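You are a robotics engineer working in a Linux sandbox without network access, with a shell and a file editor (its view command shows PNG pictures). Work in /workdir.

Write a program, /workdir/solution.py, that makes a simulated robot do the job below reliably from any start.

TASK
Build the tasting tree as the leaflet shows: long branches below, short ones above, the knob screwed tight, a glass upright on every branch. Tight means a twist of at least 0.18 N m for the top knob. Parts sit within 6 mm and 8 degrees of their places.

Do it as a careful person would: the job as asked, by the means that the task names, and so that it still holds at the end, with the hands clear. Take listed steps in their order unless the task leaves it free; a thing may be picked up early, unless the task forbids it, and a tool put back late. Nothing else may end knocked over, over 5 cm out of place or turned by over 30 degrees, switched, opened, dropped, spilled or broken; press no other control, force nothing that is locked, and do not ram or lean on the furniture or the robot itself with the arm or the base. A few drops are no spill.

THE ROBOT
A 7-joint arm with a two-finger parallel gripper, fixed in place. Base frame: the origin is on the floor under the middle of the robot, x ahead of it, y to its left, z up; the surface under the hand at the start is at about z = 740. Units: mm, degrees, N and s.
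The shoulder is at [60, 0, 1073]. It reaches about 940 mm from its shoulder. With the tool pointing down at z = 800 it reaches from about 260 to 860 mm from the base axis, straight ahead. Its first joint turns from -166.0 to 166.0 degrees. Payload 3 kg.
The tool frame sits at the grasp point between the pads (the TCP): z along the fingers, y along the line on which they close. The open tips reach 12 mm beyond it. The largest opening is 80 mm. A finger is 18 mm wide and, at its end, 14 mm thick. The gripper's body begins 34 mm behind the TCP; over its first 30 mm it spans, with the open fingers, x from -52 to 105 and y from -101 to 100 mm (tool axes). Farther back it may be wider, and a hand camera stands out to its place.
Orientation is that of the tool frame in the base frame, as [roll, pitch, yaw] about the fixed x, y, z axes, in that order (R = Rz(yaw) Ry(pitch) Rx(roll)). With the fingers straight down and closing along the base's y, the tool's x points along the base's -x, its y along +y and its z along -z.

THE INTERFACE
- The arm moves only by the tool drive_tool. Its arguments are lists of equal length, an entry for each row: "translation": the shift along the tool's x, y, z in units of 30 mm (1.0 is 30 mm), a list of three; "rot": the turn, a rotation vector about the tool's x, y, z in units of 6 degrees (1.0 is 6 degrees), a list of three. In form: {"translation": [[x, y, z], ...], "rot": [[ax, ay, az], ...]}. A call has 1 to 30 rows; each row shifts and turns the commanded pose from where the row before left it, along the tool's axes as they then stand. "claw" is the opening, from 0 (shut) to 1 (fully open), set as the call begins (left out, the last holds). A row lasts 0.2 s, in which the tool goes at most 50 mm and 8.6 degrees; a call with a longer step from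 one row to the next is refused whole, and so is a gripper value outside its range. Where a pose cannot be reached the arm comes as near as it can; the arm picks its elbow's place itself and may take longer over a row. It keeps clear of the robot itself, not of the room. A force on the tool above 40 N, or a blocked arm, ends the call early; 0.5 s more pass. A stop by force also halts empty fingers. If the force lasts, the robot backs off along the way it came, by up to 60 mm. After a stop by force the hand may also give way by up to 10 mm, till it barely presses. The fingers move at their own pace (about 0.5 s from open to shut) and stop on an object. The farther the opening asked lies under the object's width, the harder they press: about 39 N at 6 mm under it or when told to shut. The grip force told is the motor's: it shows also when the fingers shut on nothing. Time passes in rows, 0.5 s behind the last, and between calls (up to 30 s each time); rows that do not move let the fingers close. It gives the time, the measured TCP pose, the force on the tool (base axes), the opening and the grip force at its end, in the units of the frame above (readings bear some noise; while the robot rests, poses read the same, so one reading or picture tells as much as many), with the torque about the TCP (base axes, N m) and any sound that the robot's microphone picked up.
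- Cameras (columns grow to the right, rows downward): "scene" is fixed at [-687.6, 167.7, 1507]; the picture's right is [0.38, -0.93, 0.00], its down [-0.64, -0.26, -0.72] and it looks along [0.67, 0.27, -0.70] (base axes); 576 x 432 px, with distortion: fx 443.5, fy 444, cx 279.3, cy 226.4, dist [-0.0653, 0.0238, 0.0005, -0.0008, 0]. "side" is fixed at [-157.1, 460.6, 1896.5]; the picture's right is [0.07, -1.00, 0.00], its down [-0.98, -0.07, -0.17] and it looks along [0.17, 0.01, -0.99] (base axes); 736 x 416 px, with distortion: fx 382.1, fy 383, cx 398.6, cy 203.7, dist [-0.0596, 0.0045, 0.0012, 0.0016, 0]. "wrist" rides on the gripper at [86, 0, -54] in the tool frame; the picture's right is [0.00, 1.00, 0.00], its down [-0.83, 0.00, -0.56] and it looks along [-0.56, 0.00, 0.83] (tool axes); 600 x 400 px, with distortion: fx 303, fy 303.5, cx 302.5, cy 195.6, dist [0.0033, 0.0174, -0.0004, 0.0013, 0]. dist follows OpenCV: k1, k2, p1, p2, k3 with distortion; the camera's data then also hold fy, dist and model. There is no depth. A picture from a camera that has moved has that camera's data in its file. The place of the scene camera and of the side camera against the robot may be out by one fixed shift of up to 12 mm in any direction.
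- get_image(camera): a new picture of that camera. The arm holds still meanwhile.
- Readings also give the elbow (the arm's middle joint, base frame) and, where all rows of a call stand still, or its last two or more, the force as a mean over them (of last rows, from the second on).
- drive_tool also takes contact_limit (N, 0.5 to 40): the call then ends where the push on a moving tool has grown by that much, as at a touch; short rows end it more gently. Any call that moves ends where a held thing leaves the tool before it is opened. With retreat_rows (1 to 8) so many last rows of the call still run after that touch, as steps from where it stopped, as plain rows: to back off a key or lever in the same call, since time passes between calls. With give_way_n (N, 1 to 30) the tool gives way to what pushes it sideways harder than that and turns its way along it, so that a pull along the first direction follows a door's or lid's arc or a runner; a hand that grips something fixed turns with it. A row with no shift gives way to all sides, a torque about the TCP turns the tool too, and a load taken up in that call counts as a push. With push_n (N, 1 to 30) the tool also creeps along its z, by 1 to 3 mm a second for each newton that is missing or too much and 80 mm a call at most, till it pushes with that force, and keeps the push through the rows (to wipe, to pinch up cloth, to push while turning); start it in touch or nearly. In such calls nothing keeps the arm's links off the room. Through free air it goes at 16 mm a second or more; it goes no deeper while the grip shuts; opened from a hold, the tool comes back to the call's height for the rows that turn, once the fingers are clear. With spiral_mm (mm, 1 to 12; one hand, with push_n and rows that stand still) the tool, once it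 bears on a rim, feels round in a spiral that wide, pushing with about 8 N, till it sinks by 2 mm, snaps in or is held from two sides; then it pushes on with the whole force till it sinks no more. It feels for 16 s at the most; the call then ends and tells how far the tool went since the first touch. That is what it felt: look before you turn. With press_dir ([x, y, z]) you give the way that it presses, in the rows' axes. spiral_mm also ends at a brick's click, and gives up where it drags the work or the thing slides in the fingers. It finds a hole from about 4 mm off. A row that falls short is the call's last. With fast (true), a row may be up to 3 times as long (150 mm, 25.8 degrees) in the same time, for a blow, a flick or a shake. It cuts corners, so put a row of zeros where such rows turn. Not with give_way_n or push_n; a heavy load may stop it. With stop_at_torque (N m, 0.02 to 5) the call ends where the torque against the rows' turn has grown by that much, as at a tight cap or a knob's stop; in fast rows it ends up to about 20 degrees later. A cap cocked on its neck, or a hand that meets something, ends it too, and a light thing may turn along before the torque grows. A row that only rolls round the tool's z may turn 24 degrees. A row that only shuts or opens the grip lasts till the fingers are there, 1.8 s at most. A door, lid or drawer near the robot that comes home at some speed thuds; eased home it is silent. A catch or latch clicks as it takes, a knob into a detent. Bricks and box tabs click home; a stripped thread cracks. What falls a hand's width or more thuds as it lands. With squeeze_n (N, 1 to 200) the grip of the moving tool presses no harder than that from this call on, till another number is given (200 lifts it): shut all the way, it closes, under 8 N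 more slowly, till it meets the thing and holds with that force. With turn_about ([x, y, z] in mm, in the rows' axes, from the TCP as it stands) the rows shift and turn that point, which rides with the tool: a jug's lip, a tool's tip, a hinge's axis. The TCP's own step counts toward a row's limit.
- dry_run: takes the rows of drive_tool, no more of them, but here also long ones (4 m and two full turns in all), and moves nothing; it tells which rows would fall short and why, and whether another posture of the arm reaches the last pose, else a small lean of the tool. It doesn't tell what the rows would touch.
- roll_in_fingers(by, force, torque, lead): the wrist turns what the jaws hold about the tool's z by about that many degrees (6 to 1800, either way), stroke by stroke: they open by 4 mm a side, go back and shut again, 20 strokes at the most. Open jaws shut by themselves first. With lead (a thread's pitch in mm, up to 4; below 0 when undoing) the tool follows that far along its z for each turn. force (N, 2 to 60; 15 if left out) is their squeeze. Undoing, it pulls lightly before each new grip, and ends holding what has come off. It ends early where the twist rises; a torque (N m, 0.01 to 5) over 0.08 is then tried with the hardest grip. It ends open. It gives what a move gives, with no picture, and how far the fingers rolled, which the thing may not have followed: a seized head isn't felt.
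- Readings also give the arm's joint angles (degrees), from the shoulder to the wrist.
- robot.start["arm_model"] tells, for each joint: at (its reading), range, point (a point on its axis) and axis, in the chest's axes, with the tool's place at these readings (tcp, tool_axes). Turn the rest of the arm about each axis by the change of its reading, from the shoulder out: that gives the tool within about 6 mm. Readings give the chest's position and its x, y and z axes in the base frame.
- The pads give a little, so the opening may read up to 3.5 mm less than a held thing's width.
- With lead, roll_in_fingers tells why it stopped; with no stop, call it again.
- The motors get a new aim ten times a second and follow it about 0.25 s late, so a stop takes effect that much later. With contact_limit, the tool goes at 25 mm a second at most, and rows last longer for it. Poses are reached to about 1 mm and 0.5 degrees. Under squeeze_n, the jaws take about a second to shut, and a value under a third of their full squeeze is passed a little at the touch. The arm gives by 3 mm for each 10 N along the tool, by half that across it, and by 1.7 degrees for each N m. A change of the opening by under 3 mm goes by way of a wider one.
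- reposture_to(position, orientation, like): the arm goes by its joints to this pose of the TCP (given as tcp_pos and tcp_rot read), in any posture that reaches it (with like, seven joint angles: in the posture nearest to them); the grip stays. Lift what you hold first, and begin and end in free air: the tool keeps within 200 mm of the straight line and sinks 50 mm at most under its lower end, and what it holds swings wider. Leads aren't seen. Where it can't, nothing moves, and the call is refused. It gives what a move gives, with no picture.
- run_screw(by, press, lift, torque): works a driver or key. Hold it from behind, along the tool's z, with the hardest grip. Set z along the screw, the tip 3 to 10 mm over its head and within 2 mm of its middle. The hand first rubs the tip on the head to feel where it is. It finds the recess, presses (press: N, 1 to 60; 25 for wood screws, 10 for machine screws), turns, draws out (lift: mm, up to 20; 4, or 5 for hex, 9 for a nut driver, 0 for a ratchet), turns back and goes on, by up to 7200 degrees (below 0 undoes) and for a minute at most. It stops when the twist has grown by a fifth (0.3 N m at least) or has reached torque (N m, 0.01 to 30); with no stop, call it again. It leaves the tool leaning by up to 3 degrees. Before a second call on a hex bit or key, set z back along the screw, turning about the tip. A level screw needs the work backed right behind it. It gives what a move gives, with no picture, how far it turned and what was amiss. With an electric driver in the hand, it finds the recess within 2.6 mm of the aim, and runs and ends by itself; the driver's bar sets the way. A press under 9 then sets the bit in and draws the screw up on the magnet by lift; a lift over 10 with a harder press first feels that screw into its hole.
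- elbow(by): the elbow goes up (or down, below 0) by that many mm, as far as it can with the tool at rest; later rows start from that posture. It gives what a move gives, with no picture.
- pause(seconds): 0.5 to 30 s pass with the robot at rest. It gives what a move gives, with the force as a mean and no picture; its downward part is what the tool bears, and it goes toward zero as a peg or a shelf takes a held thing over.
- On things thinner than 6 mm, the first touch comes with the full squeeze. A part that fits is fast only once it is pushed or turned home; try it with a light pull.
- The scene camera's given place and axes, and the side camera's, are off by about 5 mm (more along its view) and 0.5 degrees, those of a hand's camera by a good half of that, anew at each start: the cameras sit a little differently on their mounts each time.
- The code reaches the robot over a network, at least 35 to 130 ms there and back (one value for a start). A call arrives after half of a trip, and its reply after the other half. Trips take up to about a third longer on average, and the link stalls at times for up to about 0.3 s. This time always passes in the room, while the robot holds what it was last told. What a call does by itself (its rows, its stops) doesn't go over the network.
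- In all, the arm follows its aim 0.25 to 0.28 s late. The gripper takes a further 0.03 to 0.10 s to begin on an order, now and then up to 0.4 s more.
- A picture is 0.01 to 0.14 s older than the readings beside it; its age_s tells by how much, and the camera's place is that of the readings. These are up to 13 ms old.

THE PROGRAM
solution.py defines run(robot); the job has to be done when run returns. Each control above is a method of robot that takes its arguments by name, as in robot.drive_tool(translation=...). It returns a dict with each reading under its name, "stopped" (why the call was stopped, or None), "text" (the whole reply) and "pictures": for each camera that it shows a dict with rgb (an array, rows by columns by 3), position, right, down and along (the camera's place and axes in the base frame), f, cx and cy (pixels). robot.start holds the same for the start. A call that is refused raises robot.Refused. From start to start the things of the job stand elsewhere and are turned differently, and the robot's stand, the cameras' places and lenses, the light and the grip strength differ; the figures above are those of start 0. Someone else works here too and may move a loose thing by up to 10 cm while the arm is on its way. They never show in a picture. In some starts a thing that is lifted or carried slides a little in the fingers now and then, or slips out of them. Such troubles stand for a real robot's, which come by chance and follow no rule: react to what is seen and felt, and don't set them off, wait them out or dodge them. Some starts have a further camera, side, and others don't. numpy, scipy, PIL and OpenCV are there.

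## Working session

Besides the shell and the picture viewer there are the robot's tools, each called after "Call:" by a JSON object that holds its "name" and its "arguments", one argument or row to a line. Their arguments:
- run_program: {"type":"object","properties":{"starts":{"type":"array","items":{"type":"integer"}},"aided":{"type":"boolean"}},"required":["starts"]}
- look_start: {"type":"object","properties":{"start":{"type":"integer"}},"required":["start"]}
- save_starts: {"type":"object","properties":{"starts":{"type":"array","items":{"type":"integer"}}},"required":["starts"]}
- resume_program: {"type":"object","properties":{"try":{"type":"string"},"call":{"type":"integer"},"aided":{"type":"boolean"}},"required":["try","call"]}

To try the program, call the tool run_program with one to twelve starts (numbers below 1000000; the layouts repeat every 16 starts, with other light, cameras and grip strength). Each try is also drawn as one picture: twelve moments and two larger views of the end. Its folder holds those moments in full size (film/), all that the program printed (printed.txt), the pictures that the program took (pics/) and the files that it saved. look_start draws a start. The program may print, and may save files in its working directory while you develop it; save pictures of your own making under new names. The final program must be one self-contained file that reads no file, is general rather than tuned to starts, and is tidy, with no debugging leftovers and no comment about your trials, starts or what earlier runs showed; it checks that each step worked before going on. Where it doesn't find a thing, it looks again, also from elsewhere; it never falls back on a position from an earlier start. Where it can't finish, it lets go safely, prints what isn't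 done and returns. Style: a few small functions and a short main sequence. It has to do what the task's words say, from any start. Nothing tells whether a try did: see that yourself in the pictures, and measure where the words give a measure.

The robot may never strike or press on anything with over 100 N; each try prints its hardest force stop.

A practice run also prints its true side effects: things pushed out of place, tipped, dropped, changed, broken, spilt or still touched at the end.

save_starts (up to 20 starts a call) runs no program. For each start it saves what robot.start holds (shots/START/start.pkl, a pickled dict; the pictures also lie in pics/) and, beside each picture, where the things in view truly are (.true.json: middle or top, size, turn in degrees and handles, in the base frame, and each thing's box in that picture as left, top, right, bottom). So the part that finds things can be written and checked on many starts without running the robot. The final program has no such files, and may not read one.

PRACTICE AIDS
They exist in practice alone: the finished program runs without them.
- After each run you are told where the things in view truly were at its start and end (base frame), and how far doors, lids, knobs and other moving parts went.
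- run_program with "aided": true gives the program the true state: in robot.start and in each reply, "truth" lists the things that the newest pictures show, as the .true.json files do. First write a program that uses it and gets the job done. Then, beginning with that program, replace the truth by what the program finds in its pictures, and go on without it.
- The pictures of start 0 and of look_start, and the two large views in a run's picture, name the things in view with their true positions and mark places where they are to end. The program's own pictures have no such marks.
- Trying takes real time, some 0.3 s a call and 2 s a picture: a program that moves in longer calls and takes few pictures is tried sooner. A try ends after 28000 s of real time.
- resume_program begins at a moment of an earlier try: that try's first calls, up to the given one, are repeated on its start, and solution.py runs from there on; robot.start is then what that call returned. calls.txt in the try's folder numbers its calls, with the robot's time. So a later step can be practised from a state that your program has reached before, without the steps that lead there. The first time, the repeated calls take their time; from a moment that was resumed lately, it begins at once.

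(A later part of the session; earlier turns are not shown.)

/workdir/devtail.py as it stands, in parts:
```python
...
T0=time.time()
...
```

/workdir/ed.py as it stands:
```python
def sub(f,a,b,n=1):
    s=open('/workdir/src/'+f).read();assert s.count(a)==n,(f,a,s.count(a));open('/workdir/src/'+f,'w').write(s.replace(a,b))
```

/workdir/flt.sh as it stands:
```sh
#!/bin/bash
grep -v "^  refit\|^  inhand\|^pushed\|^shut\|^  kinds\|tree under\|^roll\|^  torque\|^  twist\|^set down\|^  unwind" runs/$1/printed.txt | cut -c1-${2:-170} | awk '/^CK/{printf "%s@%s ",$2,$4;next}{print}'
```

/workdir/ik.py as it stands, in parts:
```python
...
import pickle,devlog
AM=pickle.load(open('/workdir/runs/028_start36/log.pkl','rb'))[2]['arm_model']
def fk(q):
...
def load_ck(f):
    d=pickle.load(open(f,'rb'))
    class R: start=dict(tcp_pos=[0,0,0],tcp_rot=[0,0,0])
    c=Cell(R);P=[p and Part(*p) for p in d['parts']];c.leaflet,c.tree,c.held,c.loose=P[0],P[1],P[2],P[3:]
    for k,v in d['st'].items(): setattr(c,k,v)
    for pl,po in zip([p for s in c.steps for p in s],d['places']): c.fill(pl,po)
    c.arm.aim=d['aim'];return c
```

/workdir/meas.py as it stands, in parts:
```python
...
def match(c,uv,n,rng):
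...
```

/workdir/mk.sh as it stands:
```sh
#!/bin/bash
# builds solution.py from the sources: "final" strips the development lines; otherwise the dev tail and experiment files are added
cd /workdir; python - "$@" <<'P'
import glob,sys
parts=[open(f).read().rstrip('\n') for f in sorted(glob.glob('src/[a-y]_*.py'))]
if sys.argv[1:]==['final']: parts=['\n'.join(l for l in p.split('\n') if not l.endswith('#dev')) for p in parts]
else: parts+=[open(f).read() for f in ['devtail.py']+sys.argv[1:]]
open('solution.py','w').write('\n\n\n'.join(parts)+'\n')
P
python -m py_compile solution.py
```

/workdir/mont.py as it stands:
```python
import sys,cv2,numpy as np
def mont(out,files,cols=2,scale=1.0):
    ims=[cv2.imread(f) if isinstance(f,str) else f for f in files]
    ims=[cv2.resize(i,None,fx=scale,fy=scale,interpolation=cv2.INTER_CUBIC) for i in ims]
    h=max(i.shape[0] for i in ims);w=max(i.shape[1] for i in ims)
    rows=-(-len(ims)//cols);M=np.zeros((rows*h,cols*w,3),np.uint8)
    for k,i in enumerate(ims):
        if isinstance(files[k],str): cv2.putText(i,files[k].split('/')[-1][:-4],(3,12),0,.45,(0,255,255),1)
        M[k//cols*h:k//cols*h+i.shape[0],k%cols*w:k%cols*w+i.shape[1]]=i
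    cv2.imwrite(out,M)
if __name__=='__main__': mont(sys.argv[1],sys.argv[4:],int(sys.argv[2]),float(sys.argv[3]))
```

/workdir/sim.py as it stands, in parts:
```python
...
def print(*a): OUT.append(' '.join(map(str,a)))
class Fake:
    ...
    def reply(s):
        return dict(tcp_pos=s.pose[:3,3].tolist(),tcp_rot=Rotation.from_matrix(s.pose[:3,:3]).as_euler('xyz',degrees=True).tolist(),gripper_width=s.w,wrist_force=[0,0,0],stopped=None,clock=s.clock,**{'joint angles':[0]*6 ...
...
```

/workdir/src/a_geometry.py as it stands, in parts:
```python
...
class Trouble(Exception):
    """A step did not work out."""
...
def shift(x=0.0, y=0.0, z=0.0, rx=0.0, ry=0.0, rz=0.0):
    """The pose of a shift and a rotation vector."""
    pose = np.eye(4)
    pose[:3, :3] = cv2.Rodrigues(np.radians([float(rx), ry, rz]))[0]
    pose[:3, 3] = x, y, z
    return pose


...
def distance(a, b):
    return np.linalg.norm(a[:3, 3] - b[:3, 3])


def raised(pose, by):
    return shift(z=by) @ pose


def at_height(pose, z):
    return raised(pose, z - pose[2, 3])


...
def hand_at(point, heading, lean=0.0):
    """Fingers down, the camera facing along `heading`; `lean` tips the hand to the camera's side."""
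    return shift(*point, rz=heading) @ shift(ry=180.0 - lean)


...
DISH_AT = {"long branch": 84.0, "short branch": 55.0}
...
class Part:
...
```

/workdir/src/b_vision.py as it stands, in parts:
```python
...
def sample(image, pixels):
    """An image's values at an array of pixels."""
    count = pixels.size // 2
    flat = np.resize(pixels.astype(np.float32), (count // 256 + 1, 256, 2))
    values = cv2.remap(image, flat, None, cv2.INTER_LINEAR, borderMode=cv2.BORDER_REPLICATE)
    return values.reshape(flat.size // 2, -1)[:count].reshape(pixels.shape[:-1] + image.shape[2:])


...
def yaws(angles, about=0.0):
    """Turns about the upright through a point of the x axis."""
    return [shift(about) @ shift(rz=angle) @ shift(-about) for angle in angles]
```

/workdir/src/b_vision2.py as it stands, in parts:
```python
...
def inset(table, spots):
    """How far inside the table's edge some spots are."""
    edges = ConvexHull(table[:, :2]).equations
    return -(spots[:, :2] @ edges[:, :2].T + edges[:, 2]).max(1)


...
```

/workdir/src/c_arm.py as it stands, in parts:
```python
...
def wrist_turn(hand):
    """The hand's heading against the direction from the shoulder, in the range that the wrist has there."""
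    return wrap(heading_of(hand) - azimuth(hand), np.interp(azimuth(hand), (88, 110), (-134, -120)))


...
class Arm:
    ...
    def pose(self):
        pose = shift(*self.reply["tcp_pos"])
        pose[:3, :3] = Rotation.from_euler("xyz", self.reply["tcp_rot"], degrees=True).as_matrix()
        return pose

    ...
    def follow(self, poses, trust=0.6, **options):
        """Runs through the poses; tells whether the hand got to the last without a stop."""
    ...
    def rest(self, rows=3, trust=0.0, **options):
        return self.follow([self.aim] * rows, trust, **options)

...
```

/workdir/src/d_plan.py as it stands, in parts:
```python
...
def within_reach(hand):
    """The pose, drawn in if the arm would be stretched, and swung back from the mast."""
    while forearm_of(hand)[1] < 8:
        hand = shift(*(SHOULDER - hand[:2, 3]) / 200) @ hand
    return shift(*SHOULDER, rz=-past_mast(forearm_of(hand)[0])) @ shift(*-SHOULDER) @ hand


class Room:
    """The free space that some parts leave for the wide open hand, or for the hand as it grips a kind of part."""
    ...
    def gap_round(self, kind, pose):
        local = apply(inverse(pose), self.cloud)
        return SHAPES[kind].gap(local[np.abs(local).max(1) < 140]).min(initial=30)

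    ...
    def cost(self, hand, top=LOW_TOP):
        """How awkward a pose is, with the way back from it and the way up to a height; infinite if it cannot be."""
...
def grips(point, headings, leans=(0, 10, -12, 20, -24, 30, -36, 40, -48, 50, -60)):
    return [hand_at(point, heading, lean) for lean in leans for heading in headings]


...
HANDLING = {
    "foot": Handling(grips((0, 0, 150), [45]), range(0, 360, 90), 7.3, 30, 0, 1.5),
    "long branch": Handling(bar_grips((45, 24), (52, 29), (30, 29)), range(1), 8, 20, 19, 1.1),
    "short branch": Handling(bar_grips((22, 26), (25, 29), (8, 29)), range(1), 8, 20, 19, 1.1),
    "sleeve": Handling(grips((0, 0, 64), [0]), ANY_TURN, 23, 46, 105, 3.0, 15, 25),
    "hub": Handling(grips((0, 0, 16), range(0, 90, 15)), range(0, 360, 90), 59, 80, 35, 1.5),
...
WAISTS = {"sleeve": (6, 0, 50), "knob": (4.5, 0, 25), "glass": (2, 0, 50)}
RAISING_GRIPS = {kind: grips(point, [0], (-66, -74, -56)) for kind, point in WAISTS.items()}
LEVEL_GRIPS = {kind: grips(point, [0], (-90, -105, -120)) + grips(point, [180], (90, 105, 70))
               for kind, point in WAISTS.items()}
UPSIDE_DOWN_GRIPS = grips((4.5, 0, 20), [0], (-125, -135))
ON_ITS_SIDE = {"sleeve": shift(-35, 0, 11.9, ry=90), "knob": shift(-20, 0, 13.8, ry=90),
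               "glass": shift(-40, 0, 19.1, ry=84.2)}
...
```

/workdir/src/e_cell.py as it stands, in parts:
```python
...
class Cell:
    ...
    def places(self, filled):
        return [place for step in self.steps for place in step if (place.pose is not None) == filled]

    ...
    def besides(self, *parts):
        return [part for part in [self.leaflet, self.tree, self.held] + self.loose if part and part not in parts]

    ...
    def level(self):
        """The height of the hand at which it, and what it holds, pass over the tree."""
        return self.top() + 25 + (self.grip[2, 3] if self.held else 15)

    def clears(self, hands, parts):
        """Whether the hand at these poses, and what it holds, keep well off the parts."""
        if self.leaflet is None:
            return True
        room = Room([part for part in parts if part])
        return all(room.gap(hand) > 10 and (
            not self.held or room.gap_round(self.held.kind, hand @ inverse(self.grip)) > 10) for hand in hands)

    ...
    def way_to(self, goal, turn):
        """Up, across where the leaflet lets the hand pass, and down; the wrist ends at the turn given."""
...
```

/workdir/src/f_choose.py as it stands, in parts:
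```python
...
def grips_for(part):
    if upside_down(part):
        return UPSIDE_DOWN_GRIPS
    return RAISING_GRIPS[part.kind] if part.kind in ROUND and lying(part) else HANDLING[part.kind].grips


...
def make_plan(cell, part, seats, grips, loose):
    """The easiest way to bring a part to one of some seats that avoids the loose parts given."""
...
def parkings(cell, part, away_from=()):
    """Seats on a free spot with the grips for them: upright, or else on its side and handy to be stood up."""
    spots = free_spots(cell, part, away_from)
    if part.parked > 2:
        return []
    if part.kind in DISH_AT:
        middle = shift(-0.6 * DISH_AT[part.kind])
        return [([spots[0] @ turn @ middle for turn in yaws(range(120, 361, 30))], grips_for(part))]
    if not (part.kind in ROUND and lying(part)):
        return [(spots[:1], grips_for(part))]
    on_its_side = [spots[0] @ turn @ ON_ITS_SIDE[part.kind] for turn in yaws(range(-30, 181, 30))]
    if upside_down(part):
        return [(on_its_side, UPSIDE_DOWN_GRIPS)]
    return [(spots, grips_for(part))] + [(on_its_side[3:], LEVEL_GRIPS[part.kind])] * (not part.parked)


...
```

```bash
cd /workdir; sed -i 's#runs/028_start36/log.pkl#runs/007_start0/log.pkl#' ik.py; cat > x_inj.py <<'P'
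import random
_look_at_tree,_run=look_at_tree,run
TODO=[]
def look_at_tree(cell,hand):
    n=len(cell.places(True))
    if n not in TODO or time.time()-T0>2700: return _look_at_tree(cell,hand)
    TODO.remove(n);arm=cell.arm;room=Room([cell.leaflet])
    sides=[within_reach(at_height(hand,cell.level())@shift(y=side)) for side in (-125,125)]
    goal=min(sides,key=lambda side:room.cost(side)+distance(side,arm.aim)/100)
    way=cell.way_to(goal,wrist_turn(goal));k=random.randrange(min(4,len(way)-1),len(way))
    arm.follow(way[:k+1])
    if not arm.reply['stopped']:
        t=arm.aim@shift(ry=random.uniform(-18,18))
        if cell.clears([t],cell.besides(cell.held)): arm.follow([t])
        print('DROP',cell.held.kind,arm.pose[:3,3],'from tree',round(np.linalg.norm((arm.pose[:3,3]-cell.tree.at)[:2])),'real',round(time.time()-T0))
        arm.rest(4,claw=min(1,HANDLING[cell.held.kind].opening/80+.1));cell.held=None
    raise Trouble('injected')
def run(robot):
    random.seed(robot.start['pictures']['wrist']['f'])
    TODO[:]=random.sample(range(11,19),3)+random.sample([0,1,2,3,7,8,9,10],1)+random.sample([4,5,6],1)
    print('TODO',TODO);_run(robot)
P
./mk.sh x_inj.py
```

```text
(no output)
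```

Call:
{"name": "run_program", "arguments": {
  "starts": [49,60,61,62]
}}

```text
start 49: the program ran to its end; ended at 630 s after 283 calls; force stops 0; side effects: none; picture: runs/041_start49/film.png
truly, at the start (base frame, mm): tree foot middle [100.0, 546.0, 827.0], turned -104.0 degrees; trunk sleeve middle [103.0, 354.0, 775.0], turned 120.0 degrees; upper hub middle [201.0, 362.0, 752.0], turned 15.0 degrees; long branch middle [-193.0, 391.0, 755.0], turned -96.0 degrees; tasting glass middle [364.0, 541.0, 774.0], turned 174.0 degrees; long branch middle [-361.0, 495.0, 755.0], turned 53.0 degrees; tasting glass middle [631.0, 608.0, 774.0], turned 86.0 degrees; long branch middle [-203.0, 515.0, 755.0], turned 168.0 degrees; tasting glass middle [292.0, 383.0, 774.0], turned 171.0 degrees; long branch middle [-209.0, 698.0, 755.0], turned -84.0 degrees; tasting glass middle [556.0, 369.0, 774.0], turned 99.0 degrees; short branch middle [-2.0, 380.0, 755.0], turned -169.0 degrees; tasting glass middle [440.0, 338.0, 774.0], turned -43.0 degrees; short branch middle [-54.0, 466.0, 755.0], turned 176.0 degrees; tasting glass middle [493.0, 511.0, 774.0], turned 86.0 degrees; short branch middle [-68.0, 554.0, 755.0], turned -171.0 degrees
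truly, at the end (base frame, mm): tree foot middle [100.0, 546.0, 827.0], turned -104.0 degrees; trunk sleeve middle [-18.0, 516.0, 751.0], turned 29.0 degrees; upper hub middle [201.0, 362.0, 752.0], turned 15.0 degrees; long branch middle [29.0, 563.0, 805.0], turned 166.0 degrees; tasting glass middle [364.0, 541.0, 774.0], turned 174.0 degrees; long branch middle [118.0, 618.0, 805.0], turned 76.0 degrees; tasting glass middle [631.0, 608.0, 774.0], turned 86.0 degrees; long branch middle [172.0, 529.0, 805.0], turned -14.0 degrees; tasting glass middle [292.0, 383.0, 774.0], turned 171.0 degrees; long branch middle [83.0, 475.0, 805.0], turned -104.0 degrees; tasting glass middle [556.0, 369.0, 774.0], turned 99.0 degrees; short branch middle [-2.0, 380.0, 755.0], turned -169.0 degrees; tasting glass middle [440.0, 338.0, 774.0], turned -43.0 degrees; short branch middle [-54.0, 466.0, 755.0], turned 176.0 degrees; tasting glass middle [493.0, 511.0, 774.0], turned 86.0 degrees; short branch middle [617.0, 477.0, 755.0], turned -139.0 degrees
60
  kinds long branch dict_values([np.float64(143.47999635181563), np.float64(122.47097735292485)])
shut t 313.0 F [ 0.08 -0.12  0.08] w 7.7 g 36.1 [ 0.37  0.17  0.05 -0.06 -0.1   0.21]  
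   hyp 0 0.67 1.7
  inhand long branch #32 [-1.17 -0.17 -0.38  0.06  0.45  0.18] 0.67/185
  refit foot #33 [ 0.83 -0.17  0.    0.    0.    0.23] 0.70/824
   hyp 0 0.67 1.1
  inhand long branch #34 [ 0.55  0.3   0.28 -0.33 -0.03 -0.27] 0.67/185
  tree under the hand 0.70/432
pushed t 338.8 F [1.  0.6 0.6] w 7.7 g 36.0 [ 0.58 -0.6   1.27  0.05  0.38  0.2 ] row 23: the force on the tool changed b 
   hyp 0 0.68 1.0
  inhand long branch #35 [-0.1  -0.75  0.32 -0.01  0.38  0.63] 0.68/185
  way left 1.3
  refit long branch #36 [-0.48 -0.18  1.02 -0.06  0.95  0.17] 0.66/220
CK p4_158 call 158 t 343.2 real 414
  refit sleeve #37 [0.68 0.46 0.   0.   0.   0.  ] 0.69/105
shut t 360.6 F [-0.08 -0.37  0.81] w 21.9 g 36.0 [ 0.17 -0.41  0.35 -0.    0.1   0.1 ]  
DROP sleeve [  23.   455.7 1004. ] from tree 120 real 451
Setback: injected.
  refit foot #38 [-0.44 -0.19  0.    0.    0.    0.08] 0.71/4087
  refit foot #39 [ 0.5   0.31  0.    0.    0.   -0.05] 0.74/4834
  refit sleeve #40 [ 1.79 -2.66 -0.24 -0.03 -0.52  0.  ] 0.01/251
  fallen sleeve #41 [ 16.51 -28.98  -9.25 -89.87  53.13  89.95] 0.70/312
['s', 's', 's', 's', 'k', 'h', 'g', 'g', 'g', 'g', 'g', 'g', 'g', 'g', 's']
CK p4_206 call 206 t 448.4 real 562
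Setback: found no sleeve that can be brought to the tree.
  refit foot #42 [-0.65 -0.25  0.    0.    0.    0.08] 0.71/4089
  refit foot #43 [ 0.59  0.18  0.    0.    0.   -0.07] 0.74/4846
  refit sleeve #44 [-3.44 -3.44 -0.59  0.07  0.33 -0.  ] 0.03/259
  fallen sleeve #45 [ 16.01 -29.42 -10.47 -90.15  53.26  89.79] 0.70/310
['s', 's', 's', 's', 'k', 'h', 'g', 'g', 'g', 'g', 'g', 'g', 'g', 'g', 's']
CK p4_243 call 243 t 534.8 real 680
Setback: found no sleeve that can be brought to the tree.
  refit foot #46 [-0.59 -0.13  0.    0.    0.    0.03] 0.71/4083
  refit foot #47 [ 0.72  0.22  0.    0.    0.   -0.03] 0.73/4844
  refit sleeve #48 [-3.99 -1.5  -0.28 -0.04  1.17  0.  ] 0.04/248
  fallen sleeve #49 [-18.18  32.09 -10.01  47.39  80.38 -47.6 ] 0.69/314
['s', 's', 's', 's', 'k', 'h', 'g', 'g', 'g', 'g', 'g', 'g', 'g', 'g', 's']
CK p4_280 call 280 t 621.9 real 787
Setback: found no sleeve that can be brought to the tree.
Not done: 1 x sleeve not in place; 1 x hub not in place; 1 x knob not in place; 4 x short branch not in place; 8 x glass not in place; the knob is not tight.

start 60: the program ran to its end; ended at 816 s after 346 calls; force stops 0; side effects: tr sleeve on the floor; picture: runs/041_start60/film.png
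truly, at the start (base frame, mm): tree foot middle [50.0, 553.0, 827.0], turned 0.0 degrees; trunk sleeve middle [-164.0, 316.0, 775.0], turned -145.0 degrees; upper hub middle [93.0, 684.0, 752.0], turned 73.0 degrees; long branch middle [-341.0, 413.0, 755.0], turned -82.0 degrees; tasting glass middle [46.0, 350.0, 774.0], turned -38.0 degrees; long branch middle [-333.0, 687.0, 755.0], turned -175.0 degrees; tasting glass middle [500.0, 446.0, 774.0], turned 172.0 degrees; long branch middle [-30.0, 434.0, 755.0], turned 179.0 degrees; tasting glass middle [285.0, 370.0, 774.0], turned -163.0 degrees; long branch middle [-317.0, 568.0, 755.0], turned -166.0 degrees; tasting glass middle [487.0, 355.0, 774.0], turned 136.0 degrees; short branch middle [-89.0, 653.0, 755.0], turned -81.0 degrees; tasting glass middle [362.0, 618.0, 774.0], turned 118.0 degrees; short branch middle [-244.0, 472.0, 755.0], turned -171.0 degrees; tasting glass middle [347.0, 531.0, 774.0], turned -137.0 degrees; short branch middle [-112.0, 543.0, 755.0], turned -171.0 degrees
truly, at the end (base frame, mm): tree foot middle [50.0, 553.0, 827.0], turned 0.0 degrees; trunk sleeve middle [-143.0, 434.0, 11.0], turned -17.0 degrees; upper hub middle [621.0, 481.0, 752.0], turned 131.0 degrees; long branch middle [-23.0, 553.0, 805.0], turned 180.0 degrees; tasting glass middle [46.0, 350.0, 774.0], turned -38.0 degrees; long branch middle [50.0, 626.0, 805.0], turned 90.0 degrees; tasting glass middle [500.0, 446.0, 774.0], turned 172.0 degrees; long branch middle [124.0, 553.0, 805.0], turned 0.0 degrees; tasting glass middle [285.0, 370.0, 774.0], turned -163.0 degrees; long branch middle [50.0, 480.0, 805.0], turned -90.0 degrees; tasting glass middle [487.0, 355.0, 774.0], turned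 136.0 degrees; short branch middle [-89.0, 653.0, 755.0], turned -81.0 degrees; tasting glass middle [362.0, 618.0, 774.0], turned 118.0 degrees; short branch middle [-244.0, 472.0, 755.0], turned -171.0 degrees; tasting glass middle [347.0, 531.0, 774.0], turned -137.0 degrees; short branch middle [502.0, 575.0, 755.0], turned -67.0 degrees
1] row 5: the force on the tool changed by 
spiral t 384.3 F [ 0.51 -0.13  1.66] w 7.6 g 31.9 [ 0.84  0.27 -4.48  0.15 -0.09  0.11] row 5: it sank and bears again, or is h {'the tool went since the first touch': [1.8, -0.1, -18.0]}
   hyp 0 0.76 1.8
  inhand long branch #41 [-0.31 -0.19  1.58 -0.03  1.15  0.13] 0.76/153
  way left -2.8
  refit long branch #42 [-0.17  0.12  0.16 -0.14  0.54 -0.15] 0.75/217
CK p4_185 call 185 t 388.8 real 482
  refit sleeve #43 [ 0.88 -0.53  0.    0.    0.    0.  ] 0.60/44
shut t 405.2 F [-0.25  0.14  0.18] w 23.7 g 31.9 [-0.13 -0.3  -0.69 -0.06  0.    0.08]  
DROP sleeve [-96.3 354.1 995.5] from tree 247 real 512
Setback: injected.
  refit foot #44 [-0.67 -0.43  0.    0.    0.   -0.1 ] 0.73/3946
  refit foot #45 [0.74 0.51 0.   0.   0.   0.08] 0.75/4789
  refit sleeve #46 [ 4.53 -3.72 -0.49  0.07 -2.05  0.01] 0.06/255
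  fallen sleeve #47 [-6.43 10.9  -5.14  1.31 80.99 -1.53] 0.17/246
  fallen sleeve #48 [-11.09  46.9   -3.86  73.11  71.09 -68.72] 0.47/237
['s', 's', 's', 's', 'k', 'g', 'g', 'g', 'g', 'g', 'g', 'g', 'h', 'g', 's']
CK p4_239 call 239 t 516.2 real 660
Setback: found no sleeve that can be brought to the tree.
  refit foot #49 [-0.7  -0.62  0.    0.    0.   -0.1 ] 0.73/3945
  refit foot #50 [0.62 0.7  0.   0.   0.   0.08] 0.75/4779
  refit sleeve #51 [ 4.67 -2.98 -0.45 -0.03 -1.62  0.01] 0.05/257
  fallen sleeve #52 [-14.53   3.68  55.58 -69.58 158.75   4.39] 0.19/294
  fallen sleeve #53 [   4.5   -31.03   59.91 -154.48   44.63   53.73] 0.08/108
  fallen sleeve #54 [-11.1   47.32  -6.94  73.21  71.05 -68.78] 0.47/238
['s', 's', 's', 's', 'k', 'g', 'g', 'g', 'g', 'g', 'g', 'h', 'g', 'g', 's']
CK p4_291 call 291 t 660.0 real 830
Setback: found no sleeve that can be brought to the tree.
  refit foot #55 [-0.62 -0.97  0.    0.    0.   -0.07] 0.73/3948
  refit foot #56 [0.51 0.91 0.   0.   0.   0.1 ] 0.75/4788
  refit sleeve #57 [ 1.71  0.72 -1.07 -0.07 -0.65 -0.  ] 0.03/258
  fallen sleeve #58 [-14.38   3.81  55.62 -69.95 158.62   4.4 ] 0.18/294
  fallen sleeve #59 [   4.26  -29.86   59.28 -152.     60.96   41.1 ] 0.13/76
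  fallen sleeve #60 [-10.61  47.5   -5.74  74.19  70.51 -69.59] 0.47/234
['s', 's', 's', 's', 'k', 'g', 'g', 'g', 'g', 'g', 'g', 'g', 'h', 'g', 's']
CK p4_343 call 343 t 806.6 real 944
Setback: found no sleeve that can be brought to the tree.
Not done: 1 x sleeve not in place; 1 x hub not in place; 1 x knob not in place; 4 x short branch not in place; 8 x glass not in place; the knob is not tight.

start 61: the program ran to its end; ended at 1810 s after 772 calls; force stops 0; side effects: tr long was dropped, not set down; tr glass short was dropped, not set down; tr glass long was dropped, not set down; tr sleeve was dropped, not set down; tr glass short was dropped, not set down; picture: runs/041_start61/film.png
truly, at the start (base frame, mm): tree foot middle [243.0, 600.0, 827.0], turned -94.0 degrees; trunk sleeve middle [372.0, 561.0, 775.0], turned 111.0 degrees; upper hub middle [262.0, 438.0, 752.0], turned 116.0 degrees; long branch middle [-168.0, 435.0, 755.0], turned -170.0 degrees; tasting glass middle [381.0, 493.0, 774.0], turned -158.0 degrees; long branch middle [-90.0, 519.0, 755.0], turned -176.0 degrees; tasting glass middle [647.0, 633.0, 774.0], turned -118.0 degrees; long branch middle [-119.0, 622.0, 755.0], turned 98.0 degrees; tasting glass middle [634.0, 465.0, 774.0], turned -128.0 degrees; long branch middle [-45.0, 774.0, 755.0], turned -173.0 degrees; tasting glass middle [484.0, 396.0, 774.0], turned 125.0 degrees; short branch middle [-23.0, 409.0, 755.0], turned -109.0 degrees; tasting glass middle [439.0, 581.0, 774.0], turned -3.0 degrees; short branch middle [95.0, 438.0, 755.0], turned 85.0 degrees; tasting glass middle [775.0, 514.0, 774.0], turned -21.0 degrees; short branch middle [71.0, 558.0, 755.0], turned -174.0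 degrees
truly, at the end (base frame, mm): tree foot middle [243.0, 600.0, 827.0], turned -94.0 degrees; trunk sleeve middle [243.0, 600.0, 844.0], turned -102.0 degrees; upper hub middle [243.0, 599.0, 891.0], turned -139.0 degrees; long branch middle [248.0, 673.0, 804.0], turned 86.0 degrees; tasting glass middle [351.0, 594.0, 826.0], turned -86.0 degrees; long branch middle [239.0, 526.0, 804.0], turned -94.0 degrees; tasting glass middle [194.0, 658.0, 921.0], turned 178.0 degrees; long branch middle [170.0, 604.0, 804.0], turned 176.0 degrees; tasting glass middle [294.0, 542.0, 921.0], turned 56.0 degrees; long branch middle [317.0, 595.0, 804.0], turned -4.0 degrees; tasting glass middle [251.0, 706.0, 826.0], turned -58.0 degrees; short branch middle [205.0, 643.0, 899.0], turned 131.0 degrees; tasting glass middle [301.0, 649.0, 921.0], turned 76.0 degrees; short branch middle [288.0, 638.0, 899.0], turned 41.0 degrees; tasting glass middle [187.0, 549.0, 921.0], turned -56.0 degrees; short branch middle [199.0, 560.0, 899.0], turned -139.0 degrees
 0.75/287
  refit glass #161 [-0.38 -0.54  1.27  0.04 -0.11 -0.  ] 0.78/275
  refit glass #162 [ 0.37  0.17  0.33 -0.09  0.3  -0.  ] 0.79/271
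  refit glass #163 [-2.6  -2.13  0.07 -0.03  0.43  0.  ] 0.12/366
  refit glass #164 [-0.27 -0.92  0.57  0.07  1.49 -0.  ] 0.72/322
  refit glass #165 [-0.6  -1.08  0.4   0.07 -0.56  0.  ] 0.14/376
  refit glass #166 [-0.01  0.52  1.53  0.04  0.61 -0.  ] 0.78/306
['g', 'g']
CK p17_726 call 726 t 1713.2 real 1898
  refit glass #167 [-0.38 -0.37  0.    0.    0.    0.  ] 0.76/128
shut t 1731.4 F [-0.01 -0.18  0.06] w 50.9 g 17.1 [ 0.03  1.32 -0.39  0.2  -0.1  -0.1 ]  
   hyp 0 0.6 1.1
  inhand glass #168 [ 0.47  0.58  0.47  0.57 -0.3   0.  ] 0.60/111
  refit foot #169 [ 0.37  0.    0.    0.    0.   -0.27] 0.64/1393
   hyp 0 0.67 0.4
  inhand glass #170 [ 0.13 -0.36  0.05 -0.23 -0.02  0.  ] 0.67/110
  tree under the hand 0.53/969
pushed t 1748.9 F [-0.5  1.  -0.5] w 50.9 g 16.8 [ 0.   -0.29  0.45 -0.02  0.14 -0.05] row 12: the force on the tool changed b 
  refit glass #171 [ 0.05 -0.17 -1.05 -0.21  0.87  0.  ] 0.64/100
CK p18_744 call 744 t 1753.2 real 1947
  refit glass #172 [-0.01 -1.2   0.    0.    0.    0.  ] 0.57/129
shut t 1764.8 F [ 0.18 -0.01  0.17] w 49.4 g 20.5 [-0.08 -0.08 -0.89  0.13  0.    0.15]  
   hyp 0 0.62 2.4
  inhand glass #173 [0.74 0.25 0.46 0.05 0.75 0.05] 0.62/81
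  refit foot #174 [ 0.44 -0.44  0.    0.    0.    0.16] 0.55/715
   hyp 0 0.64 0.8
  inhand glass #175 [-0.6   0.06 -0.23  0.17  0.42  0.14] 0.64/81
  tree under the hand 0.56/971
pushed t 1784.7 F [0.2 0.2 0.8] w 49.4 g 20.8 [ 1.13 -0.32  2.58 -0.26 -0.13  0.15] row 11: the force on the tool changed b 
pushed t 1785.9 F [-0.2 -1.2  2.6] w 49.4 g 20.1 [ 0.73 -0.22  2.28 -0.26 -0.23  0.15] row 4: the force on the tool changed by 
  refit glass #176 [-1.42  0.83  2.22  0.33  1.78  0.  ] 0.68/101
  refit foot #177 [ 0.2  -0.06  0.    0.    0.   -0.01] 0.62/7912
  refit glass #178 [ 1.53  0.66 -0.67 -0.02  0.68  0.  ] 0.77/255
  refit glass #179 [ 1.23 -0.68 -0.97  0.02  1.29  0.  ] 0.74/263
  refit glass #180 [-0.42 -0.45  1.58  0.04 -0.04 -0.  ] 0.78/231
  refit glass #181 [0.34 0.19 0.16 0.05 0.16 0.  ] 0.78/242
  refit glass #182 [-0.96  0.02 -0.01  0.06  1.55 -0.  ] 0.74/363
  refit glass #183 [-0.38 -0.64  0.58  0.28  1.62  0.  ] 0.72/322
  refit glass #184 [-0.57  0.55  1.99  0.4   1.04  0.  ] 0.77/383
  refit glass #185 [-0.07  0.37  1.59 -0.05  0.51  0.  ] 0.77/306
The tree is built, with the knob tight and a glass on every branch.

start 62: the program ran to its end; ended at 1238 s after 482 calls; force stops 0; side effects: tr sleeve on the floor; picture: runs/041_start62/film.png
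truly, at the start (base frame, mm): tree foot middle [139.0, 527.0, 827.0], turned -18.0 degrees; trunk sleeve middle [121.0, 348.0, 775.0], turned -62.0 degrees; upper hub middle [57.0, 377.0, 752.0], turned -83.0 degrees; long branch middle [-163.0, 339.0, 755.0], turned -162.0 degrees; tasting glass middle [274.0, 681.0, 774.0], turned -63.0 degrees; long branch middle [-151.0, 457.0, 755.0], turned -109.0 degrees; tasting glass middle [662.0, 360.0, 774.0], turned 0.0 degrees; long branch middle [-89.0, 721.0, 755.0], turned -24.0 degrees; tasting glass middle [425.0, 543.0, 774.0], turned 128.0 degrees; long branch middle [-209.0, 608.0, 755.0], turned 166.0 degrees; tasting glass middle [457.0, 406.0, 774.0], turned 30.0 degrees; short branch middle [-40.0, 365.0, 755.0], turned 12.0 degrees; tasting glass middle [243.0, 376.0, 774.0], turned -134.0 degrees; short branch middle [-39.0, 454.0, 755.0], turned 165.0 degrees; tasting glass middle [546.0, 488.0, 774.0], turned 179.0 degrees; short branch middle [-15.0, 601.0, 755.0], turned 99.0 degrees
truly, at the end (base frame, mm): tree foot middle [139.0, 527.0, 827.0], turned -18.0 degrees; trunk sleeve middle [244.0, 206.0, 11.0], turned 58.0 degrees; upper hub middle [57.0, 377.0, 752.0], turned -83.0 degrees; long branch middle [69.0, 549.0, 805.0], turned 162.0 degrees; tasting glass middle [274.0, 681.0, 774.0], turned -63.0 degrees; long branch middle [209.0, 504.0, 805.0], turned -18.0 degrees; tasting glass middle [662.0, 360.0, 774.0], turned 0.0 degrees; long branch middle [162.0, 596.0, 805.0], turned 72.0 degrees; tasting glass middle [425.0, 543.0, 774.0], turned 128.0 degrees; long branch middle [116.0, 457.0, 805.0], turned -108.0 degrees; tasting glass middle [457.0, 406.0, 774.0], turned 30.0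 degrees; short branch middle [-40.0, 365.0, 755.0], turned 12.0 degrees; tasting glass middle [243.0, 376.0, 774.0], turned -134.0 degrees; short branch middle [-39.0, 454.0, 755.0], turned 165.0 degrees; tasting glass middle [546.0, 488.0, 774.0], turned 179.0 degrees; short branch middle [-14.0, 602.0, 755.0], turned 100.0 degrees
 -0.19  0.    0.    0.    0.16] 0.71/4795
  refit sleeve #44 [ 5.05 -1.56 -0.09 -0.05 -1.26 -0.  ] 0.04/267
  fallen sleeve #45 [-19.13  20.81  -1.42  -2.01  73.11   2.71] 0.11/314
  fallen sleeve #46 [-25.63   1.86  -5.54 -27.53  34.38  73.86] 0.15/358
  fallen sleeve #47 [  50.35   17.12  -22.62  127.15    7.43 -120.6 ] 0.21/255
  fallen sleeve #48 [-41.41  -5.75  -6.66  -1.05  90.08   1.05] 0.18/258
  fallen sleeve #49 [   9.06  -34.74   24.77 -107.68   94.4    45.51] 0.18/260
  fallen sleeve #50 [-42.34 -12.49 -26.58 -15.94  55.94  29.07] 0.17/148
['s', 's', 's', 's', 'k', 'h', 'g', 'g', 'g', 'g', 'g', 'g', 'g', 'g']
CK p4_299 call 299 t 725.5 real 906
Setback: found no sleeve that can be brought to the tree.
  refit foot #51 [-1.03  0.26  0.    0.    0.   -0.28] 0.71/4272
  refit foot #52 [ 1.26 -0.31  0.    0.    0.    0.24] 0.71/4816
  refit sleeve #53 [ 1.98 -3.18 -0.52  0.13 -0.82  0.  ] 0.02/262
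  fallen sleeve #54 [ 49.13   4.99  25.81 152.04   6.51 -91.32] 0.16/287
  fallen sleeve #55 [ -5.28  41.84  40.61 131.23  75.48 -50.17] 0.17/286
  fallen sleeve #56 [  54.41   21.64  -21.78  128.87    8.22 -118.22] 0.22/255
  fallen sleeve #57 [-11.43  32.42  43.29 126.21  78.64 -50.92] 0.20/334
  fallen sleeve #58 [  60.56   18.16  -13.27  123.29   10.64 -121.03] 0.20/249
  fallen sleeve #59 [  5.26  -5.2  -18.63 -29.54  34.96  76.47] 0.14/219
['s', 's', 's', 's', 'k', 'h', 'g', 'g', 'g', 'g', 'g', 'g', 'g', 'g']
CK p4_389 call 389 t 977.0 real 1104
Setback: found no sleeve that can be brought to the tree.
  refit foot #60 [-1.39  0.26  0.    0.    0.   -0.11] 0.71/4294
  refit foot #61 [ 1.25 -0.1   0.    0.    0.    0.12] 0.71/4813
  refit sleeve #62 [ 4.32 -2.78  0.7   0.09 -1.2   0.  ] 0.04/288
  fallen sleeve #63 [ 48.16   5.32  24.69 147.26   7.92 -97.17] 0.14/285
  fallen sleeve #64 [-24.7    5.22  -7.05 -26.59  32.8   74.8 ] 0.13/342
  fallen sleeve #65 [  51.19   19.15  -19.4   128.83    8.38 -118.11] 0.19/270
  fallen sleeve #66 [-45.89   1.04 -11.96  -0.88  87.58   0.92] 0.12/160
  fallen sleeve #67 [-21.53   2.39  26.36 -82.43 114.78  32.78] 0.24/316
  fallen sleeve #68 [-46.41 -14.85 -24.1  -17.07  60.65  28.26] 0.08/126
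['s', 's', 's', 's', 'k', 'h', 'g', 'g', 'g', 'g', 'g', 'g', 'g', 'g']
CK p4_479 call 479 t 1229.2 real 1271
Setback: found no sleeve that can be brought to the tree.
Not done: 1 x sleeve not in place; 1 x hub not in place; 1 x knob not in place; 4 x short branch not in place; 8 x glass not in place; the knob is not tight.
```

```bash
cd /workdir; python - <<'P'
import glob,re,collections
C=collections.Counter();N=collections.Counter()
for f in sorted(glob.glob('runs/0[1-4]*/printed.txt')):
    kind=None;ck=None;held=None
    for l in open(f):
        m=re.match(r'  refit ([a-z ]+) #',l)
        if m: kind=m.group(1)
        if l.startswith('CK'): ck=l.split()[1]
        if l.startswith('shut t'): held=kind;N[held]+=1;sh=l
        if l.startswith('Setback') and ('left the tool' in l or 'not between' in l): C[held]+=1;print(f[5:16],ck,held,l[9:60].strip(),re.search(r'w [\d.]+ g [\d.]+',sh).group(0) if held else '')
print(C,N)
P
./flt.sh 041_start61 | grep -v "hyp\|way left"
```

```text
TODO [11, 12, 16, 3, 4]
  calibrate foot #0 [-1.13  2.58  0.69  0.    0.    0.04] 0.72/1568
['l', 'l', 's', 's', 's', 'l', 'l', 's', 'k', 's', 'h', 'g', 'g', 'g', 'g', 'g', 'g', 'g', 'g']
Moving a sleeve to a free spot.
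spiral t 132.2 F [0.12 0.2  2.68] w 7.7 g 35.5 [-2.23 -0.18 -0.11  0.36 -0.83  3.12]  {'the tool went since the first touch': [-2.3, -0.4, -1.0]}
spiral t 234.1 F [-0.4  -0.05  2.48] w 7.8 g 35.0 [ 0.32 -2.48 -0.89 -0.9  -1.11 -2.19] row 5: it sank and bears again, or is h {'the tool went since the first touch': [-
p3_98@98 DROP long branch [ 32.3 627.  969.2] from tree 213 real 307
Setback: injected.
['s', 's', 's', 'l', 's', 'k', 's', 'h', 'g', 'g', 'g', 'g', 'g', 'g', 'g', 'g']
p4_150@150 DROP sleeve [-210.9  643.5 1003.4] from tree 456 real 463
Setback: injected.
  fallen sleeve #39 [ -7.1   33.53  -3.7   60.93  74.39 -60.79] 0.70/340
['s', 's', 's', 's', 'k', 'h', 'g', 'g', 'g', 'g', 'g', 'g', 'g', 'g', 's']
Moving a sleeve to a free spot.
p7_271@271 chest position: [-0.0, 0.1, 1073.1]
chest axes: [[1.0, 0.0, 0.0], [0.0, 1.0, 0.0], [0.0, 0.0, 1.0]]
stopped in row 5: the torque grew by the amount asked; the commanded pose is now the measured one
spiral t 896.0 F [-0.39 -0.62  0.74] w 7.7 g 35.2 [-0.25 -0.95  0.6   0.08  0.44  0.02] row 5: it sank and bears again, or is h {'the tool went since the first touch': [0
spiral t 946.0 F [ 0.16 -0.06  2.2 ] w 7.6 g 35.2 [-0.12 -1.34  0.22 -0.69 -0.04 -0.02] row 5: it sank and bears again, or is h {'the tool went since the first touch': [-
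p11_366@366 DROP glass [ 375.1  591.4 1028.8] from tree 132 real 1160
Setback: injected.
  fallen glass #91 [  4.06  -3.52 -30.3    0.     0.   144.  ] 0.80/348
['g', 'g', 'g', 'g', 'g', 'g', 'g', 'g']
Moving a glass to a free spot.
p12_445@445 DROP glass [ 429.1  561.8 1028.8] from tree 190 real 1283
Setback: injected.
  fallen glass #106 [  36.06  -18.1     4.21 -109.44   23.55  117.5 ] 0.66/464
['g', 'g', 'g', 'g', 'g', 'g', 'g']
Moving a glass to a free spot.
Moving a glass to a free spot.
p16_603@603 DROP glass [633.7 465.8 968. ] from tree 413 real 1610
Setback: injected.
  fallen glass #144 [ 11.36 -37.87   4.65 -80.62  56.26  86.03] 0.75/401
['g', 'g', 'g']
Moving a glass to a free spot.
Moving a glass to a free spot.
p17_700@700 Setback: the glass is not where it was.
['g', 'g']
The tree is built, with the knob tight and a glass on every branch.Traceback (most recent call last):
  File "<stdin>", line 10, in <module>
AttributeError: 'NoneType' object has no attribute 'group'
```

```bash
cd /workdir; python - <<'P'
import glob,re,collections
C=collections.Counter();N=collections.Counter()
for f in sorted(glob.glob('runs/0[1-4]*/printed.txt')):
    kind=None;ck=None;held=None
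    for l in open(f):
        m=re.match(r'  refit ([a-z ]+) #',l)
        if m: kind=m.group(1)
        if l.startswith('CK'): ck=l.split()[1]
        if l.startswith('shut t'): held=kind;N[held]+=1;sh=l
        if l.startswith('Setback') and ('left the tool' in l or 'not between' in l): C[held]+=1;print(f[5:17],ck,held,l[9:70].strip())
print(C,N)
P
```

```text
025_start20/ p0 long branch a move was stopped: stopped in row 3: the held thing left the
028_start21/ p8 short branch a move was stopped: stopped in row 14: the held thing left th
028_start21/ p12 glass a move was stopped: stopped in row 8: the held thing left the
028_start26/ p0 long branch a move was stopped: stopped in row 9: the held thing left the
028_start29/ p7 knob the knob is not between the fingers.
032_start101 p10 short branch a move was stopped: stopped in row 9: the held thing left the
032_start101 p18 glass a move was stopped: stopped in row 3: the held thing left the
032_start34/ p5 hub a move was stopped: stopped in row 10: the held thing left th
034_start32/ p17 glass a move was stopped: stopped in row 10: the held thing left th
036_start19/ None glass a move was stopped: stopped in row 10: the held thing left th
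036_start28/ p1_148 long branch the long branch is not between the fingers.
037_start49/ p13_332 glass a move was stopped: stopped in row 8: the held thing left the
037_start50/ p10_291 short branch a move was stopped: stopped in row 13: the held thing left th
037_start50/ p10_319 short branch a move was stopped: stopped in row 20: the held thing left th
037_start51/ None short branch a move was stopped: stopped in row 8: the held thing left the
037_start51/ p8_235 short branch a move was stopped: stopped in row 11: the held thing left th
037_start51/ p18_505 glass a move was stopped: stopped in row 7: the held thing left the
037_start53/ p17_561 glass a move was stopped: stopped in row 10: the held thing left th
037_start54/ p16_406 glass a move was stopped: stopped in row 7: the held thing left the
037_start55/ p4_116 sleeve a move was stopped: stopped in row 7: the held thing left the
037_start59/ p1_73 long branch a move was stopped: stopped in row 8: the held thing left the
Counter({'glass': 8, 'short branch': 6, 'long branch': 4, 'knob': 1, 'hub': 1, 'sleeve': 1}) Counter({'glass': 315, 'long branch': 213, 'short branch': 182, 'sleeve': 87, 'hub': 60, 'knob': 50, None: 1})
```

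```bash
cd /workdir; ls runs/041_start61/*.ck runs/037_start54/*.ck | xargs -n1 basename | tr '\n' ' '; cat > t16.py <<'P'
exec(open('lib.py').read());exec(open('ik.py').read())
import time,sys,glob
rng=np.random.default_rng(0)
def feasible(c,part):
    return any(make_plan(c,part,seats,gr,[]) for seats,gr in parkings(c,part))
def sample_part(c,kind,mode,r):
    for _ in range(200):
        base=shift(*c.tree.at,rz=rng.uniform(0,360))@shift(r,rz=rng.uniform(0,360))
        pose=base@(ON_ITS_SIDE[kind] if mode=='lying' else shift(-0.6*DISH_AT.get(kind,0)))
        if Room([c.tree,c.leaflet]).gap_round(kind,pose)>1 and inset(c.table,base[None,:3,3])[0]>20:
            p=Part(kind,pose);p.fallen=mode=='lying';return p
if __name__=='__main__':
  for n,kind,mode in ((13,'glass','lying'),(17,'glass','lying'),(17,'glass','up'),(9,'short branch','up'),(2,'long branch','up'),(4,'sleeve','lying'),(6,'knob','lying'),(5,'hub','up')):
    out=[]
    for r in (100,130,160,190,220,260,330):
        ok=tot=0
        for d in ('041_start61','037_start54','037_start55'):
            c=load_ck(glob.glob(f'runs/{d}/p{n}_*.ck')[0]);c.unwind=lambda *a:None;c.can_pass=lambda g:True
            for _ in range(4):
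                p=sample_part(c,kind,mode,r)
                if p: tot+=1;ok+=feasible(c,p)
        out.append(f'{r}:{ok}/{tot}')
    print(n,kind,mode,*out,flush=True)
P
time python t16.py
```

```text
p0_47.ck p10_287.ck p11_313.ck p12_333.ck p13_351.ck p14_370.ck p15_388.ck p16_406.ck p16_433.ck p17_451.ck p18_469.ck p1_72.ck p2_94.ck p3_117.ck p3_131.ck p4_153.ck p5_172.ck p6_192.ck p7_210.ck p7_226.ck p8_246.ck p9_268.ck p0_36.ck p10_345.ck p11_366.ck p11_427.ck p12_445.ck p12_521.ck p13_540.ck p14_558.ck p15_577.ck p16_603.ck p16_682.ck p17_700.ck p17_726.ck p18_744.ck p1_57.ck p2_76.ck p3_129.ck p3_98.ck p4_150.ck p4_213.ck p5_232.ck p6_252.ck p7_271.ck p7_286.ck p8_306.ck p9_324.ck 13 glass lying 100:0/0 130:3/12 160:6/12 190:11/12 220:10/12 260:12/12 330:6/12
17 glass lying 100:0/0 130:1/12 160:5/12 190:9/12 220:11/12 260:9/12 330:9/12
17 glass up 100:0/0 130:9/12 160:12/12 190:12/12 220:11/12 260:10/12 330:6/12
9 short branch up 100:0/12 130:2/12 160:10/12 190:9/12 220:11/12 260:10/12 330:10/12
2 long branch up 100:1/12 130:4/12 160:12/12 190:12/12 220:11/12 260:11/12 330:5/12
4 sleeve lying 100:0/12 130:2/12 160:5/12 190:8/12 220:10/12 260:10/12 330:7/12
6 knob lying 100:0/12 130:3/12 160:9/12 190:7/12 220:9/12 260:9/12 330:6/12
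5 hub up 100:0/0 130:10/12 160:12/12 190:12/12 220:11/12 260:12/12 330:10/12
real	2m42.559s
user	2m41.502s
sys	0m0.992s
```

```bash
cd /workdir; python - <<'P'
from ed import sub
sub('d_plan.py','''LEVEL_GRIPS = {kind: grips(point, [0], (-90, -105, -120)) + grips(point, [180], (90, 105, 70))
               for kind, point in WAISTS.items()}
''','''LEVEL_GRIPS = {kind: [hand_at(point, heading, lean) for heading, lean in LEVEL_LEANS] for kind, point in WAISTS.items()}
LEVEL_GRIPS["sleeve"] += [raised(grip, by) for by in (10, -38) for grip in LEVEL_GRIPS["sleeve"]]
RIM_GRIPS = {kind: [turn @ grip for grip in grips((dish + 23.3, 0, 18), (90, -90), (0, -20))
                    for turn in yaws(range(-120, 121, 30), dish)] for kind, dish in DISH_AT.items()}
''')
sub('d_plan.py','''RAISING_GRIPS = {''','''LEVEL_LEANS = ((0, -90), (180, 90), (0, -105), (180, 75), (0, -120), (180, 60), (180, 105), (0, -135), (180, 45))
RAISING_GRIPS = {''')
sub('f_choose.py','''        return [([spots[0] @ turn @ middle for turn in yaws(range(120, 361, 30))], grips_for(part))]
''','''        seats = [spots[0] @ turn @ middle for turn in yaws(range(120, 361, 30))]
        return [(seats, grips_for(part)), (seats, RIM_GRIPS[part.kind])]
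''')
P
sed -i "s/for r in (100,130,160,190,220,260,330)/for r in (100,130,160,190,230)/; s/((13,'glass','lying'),(17,'glass','lying'),(17,'glass','up'),/((17,'glass','lying'),/; s/,(5,'hub','up'))/)/" t16.py; time python t16.py
```

```text
17 glass lying 100:0/0 130:3/12 160:6/12 190:11/12 230:11/12
9 short branch up 100:3/12 130:9/12 160:10/12 190:12/12 230:12/12
2 long branch up 100:10/12 130:11/12 160:12/12 190:12/12 230:11/12
4 sleeve lying 100:0/12 130:4/12 160:9/12 190:11/12 230:11/12
6 knob lying 100:0/12 130:3/12 160:7/12 190:9/12 230:10/12
real	1m8.832s
user	1m8.553s
sys	0m0.366s
```

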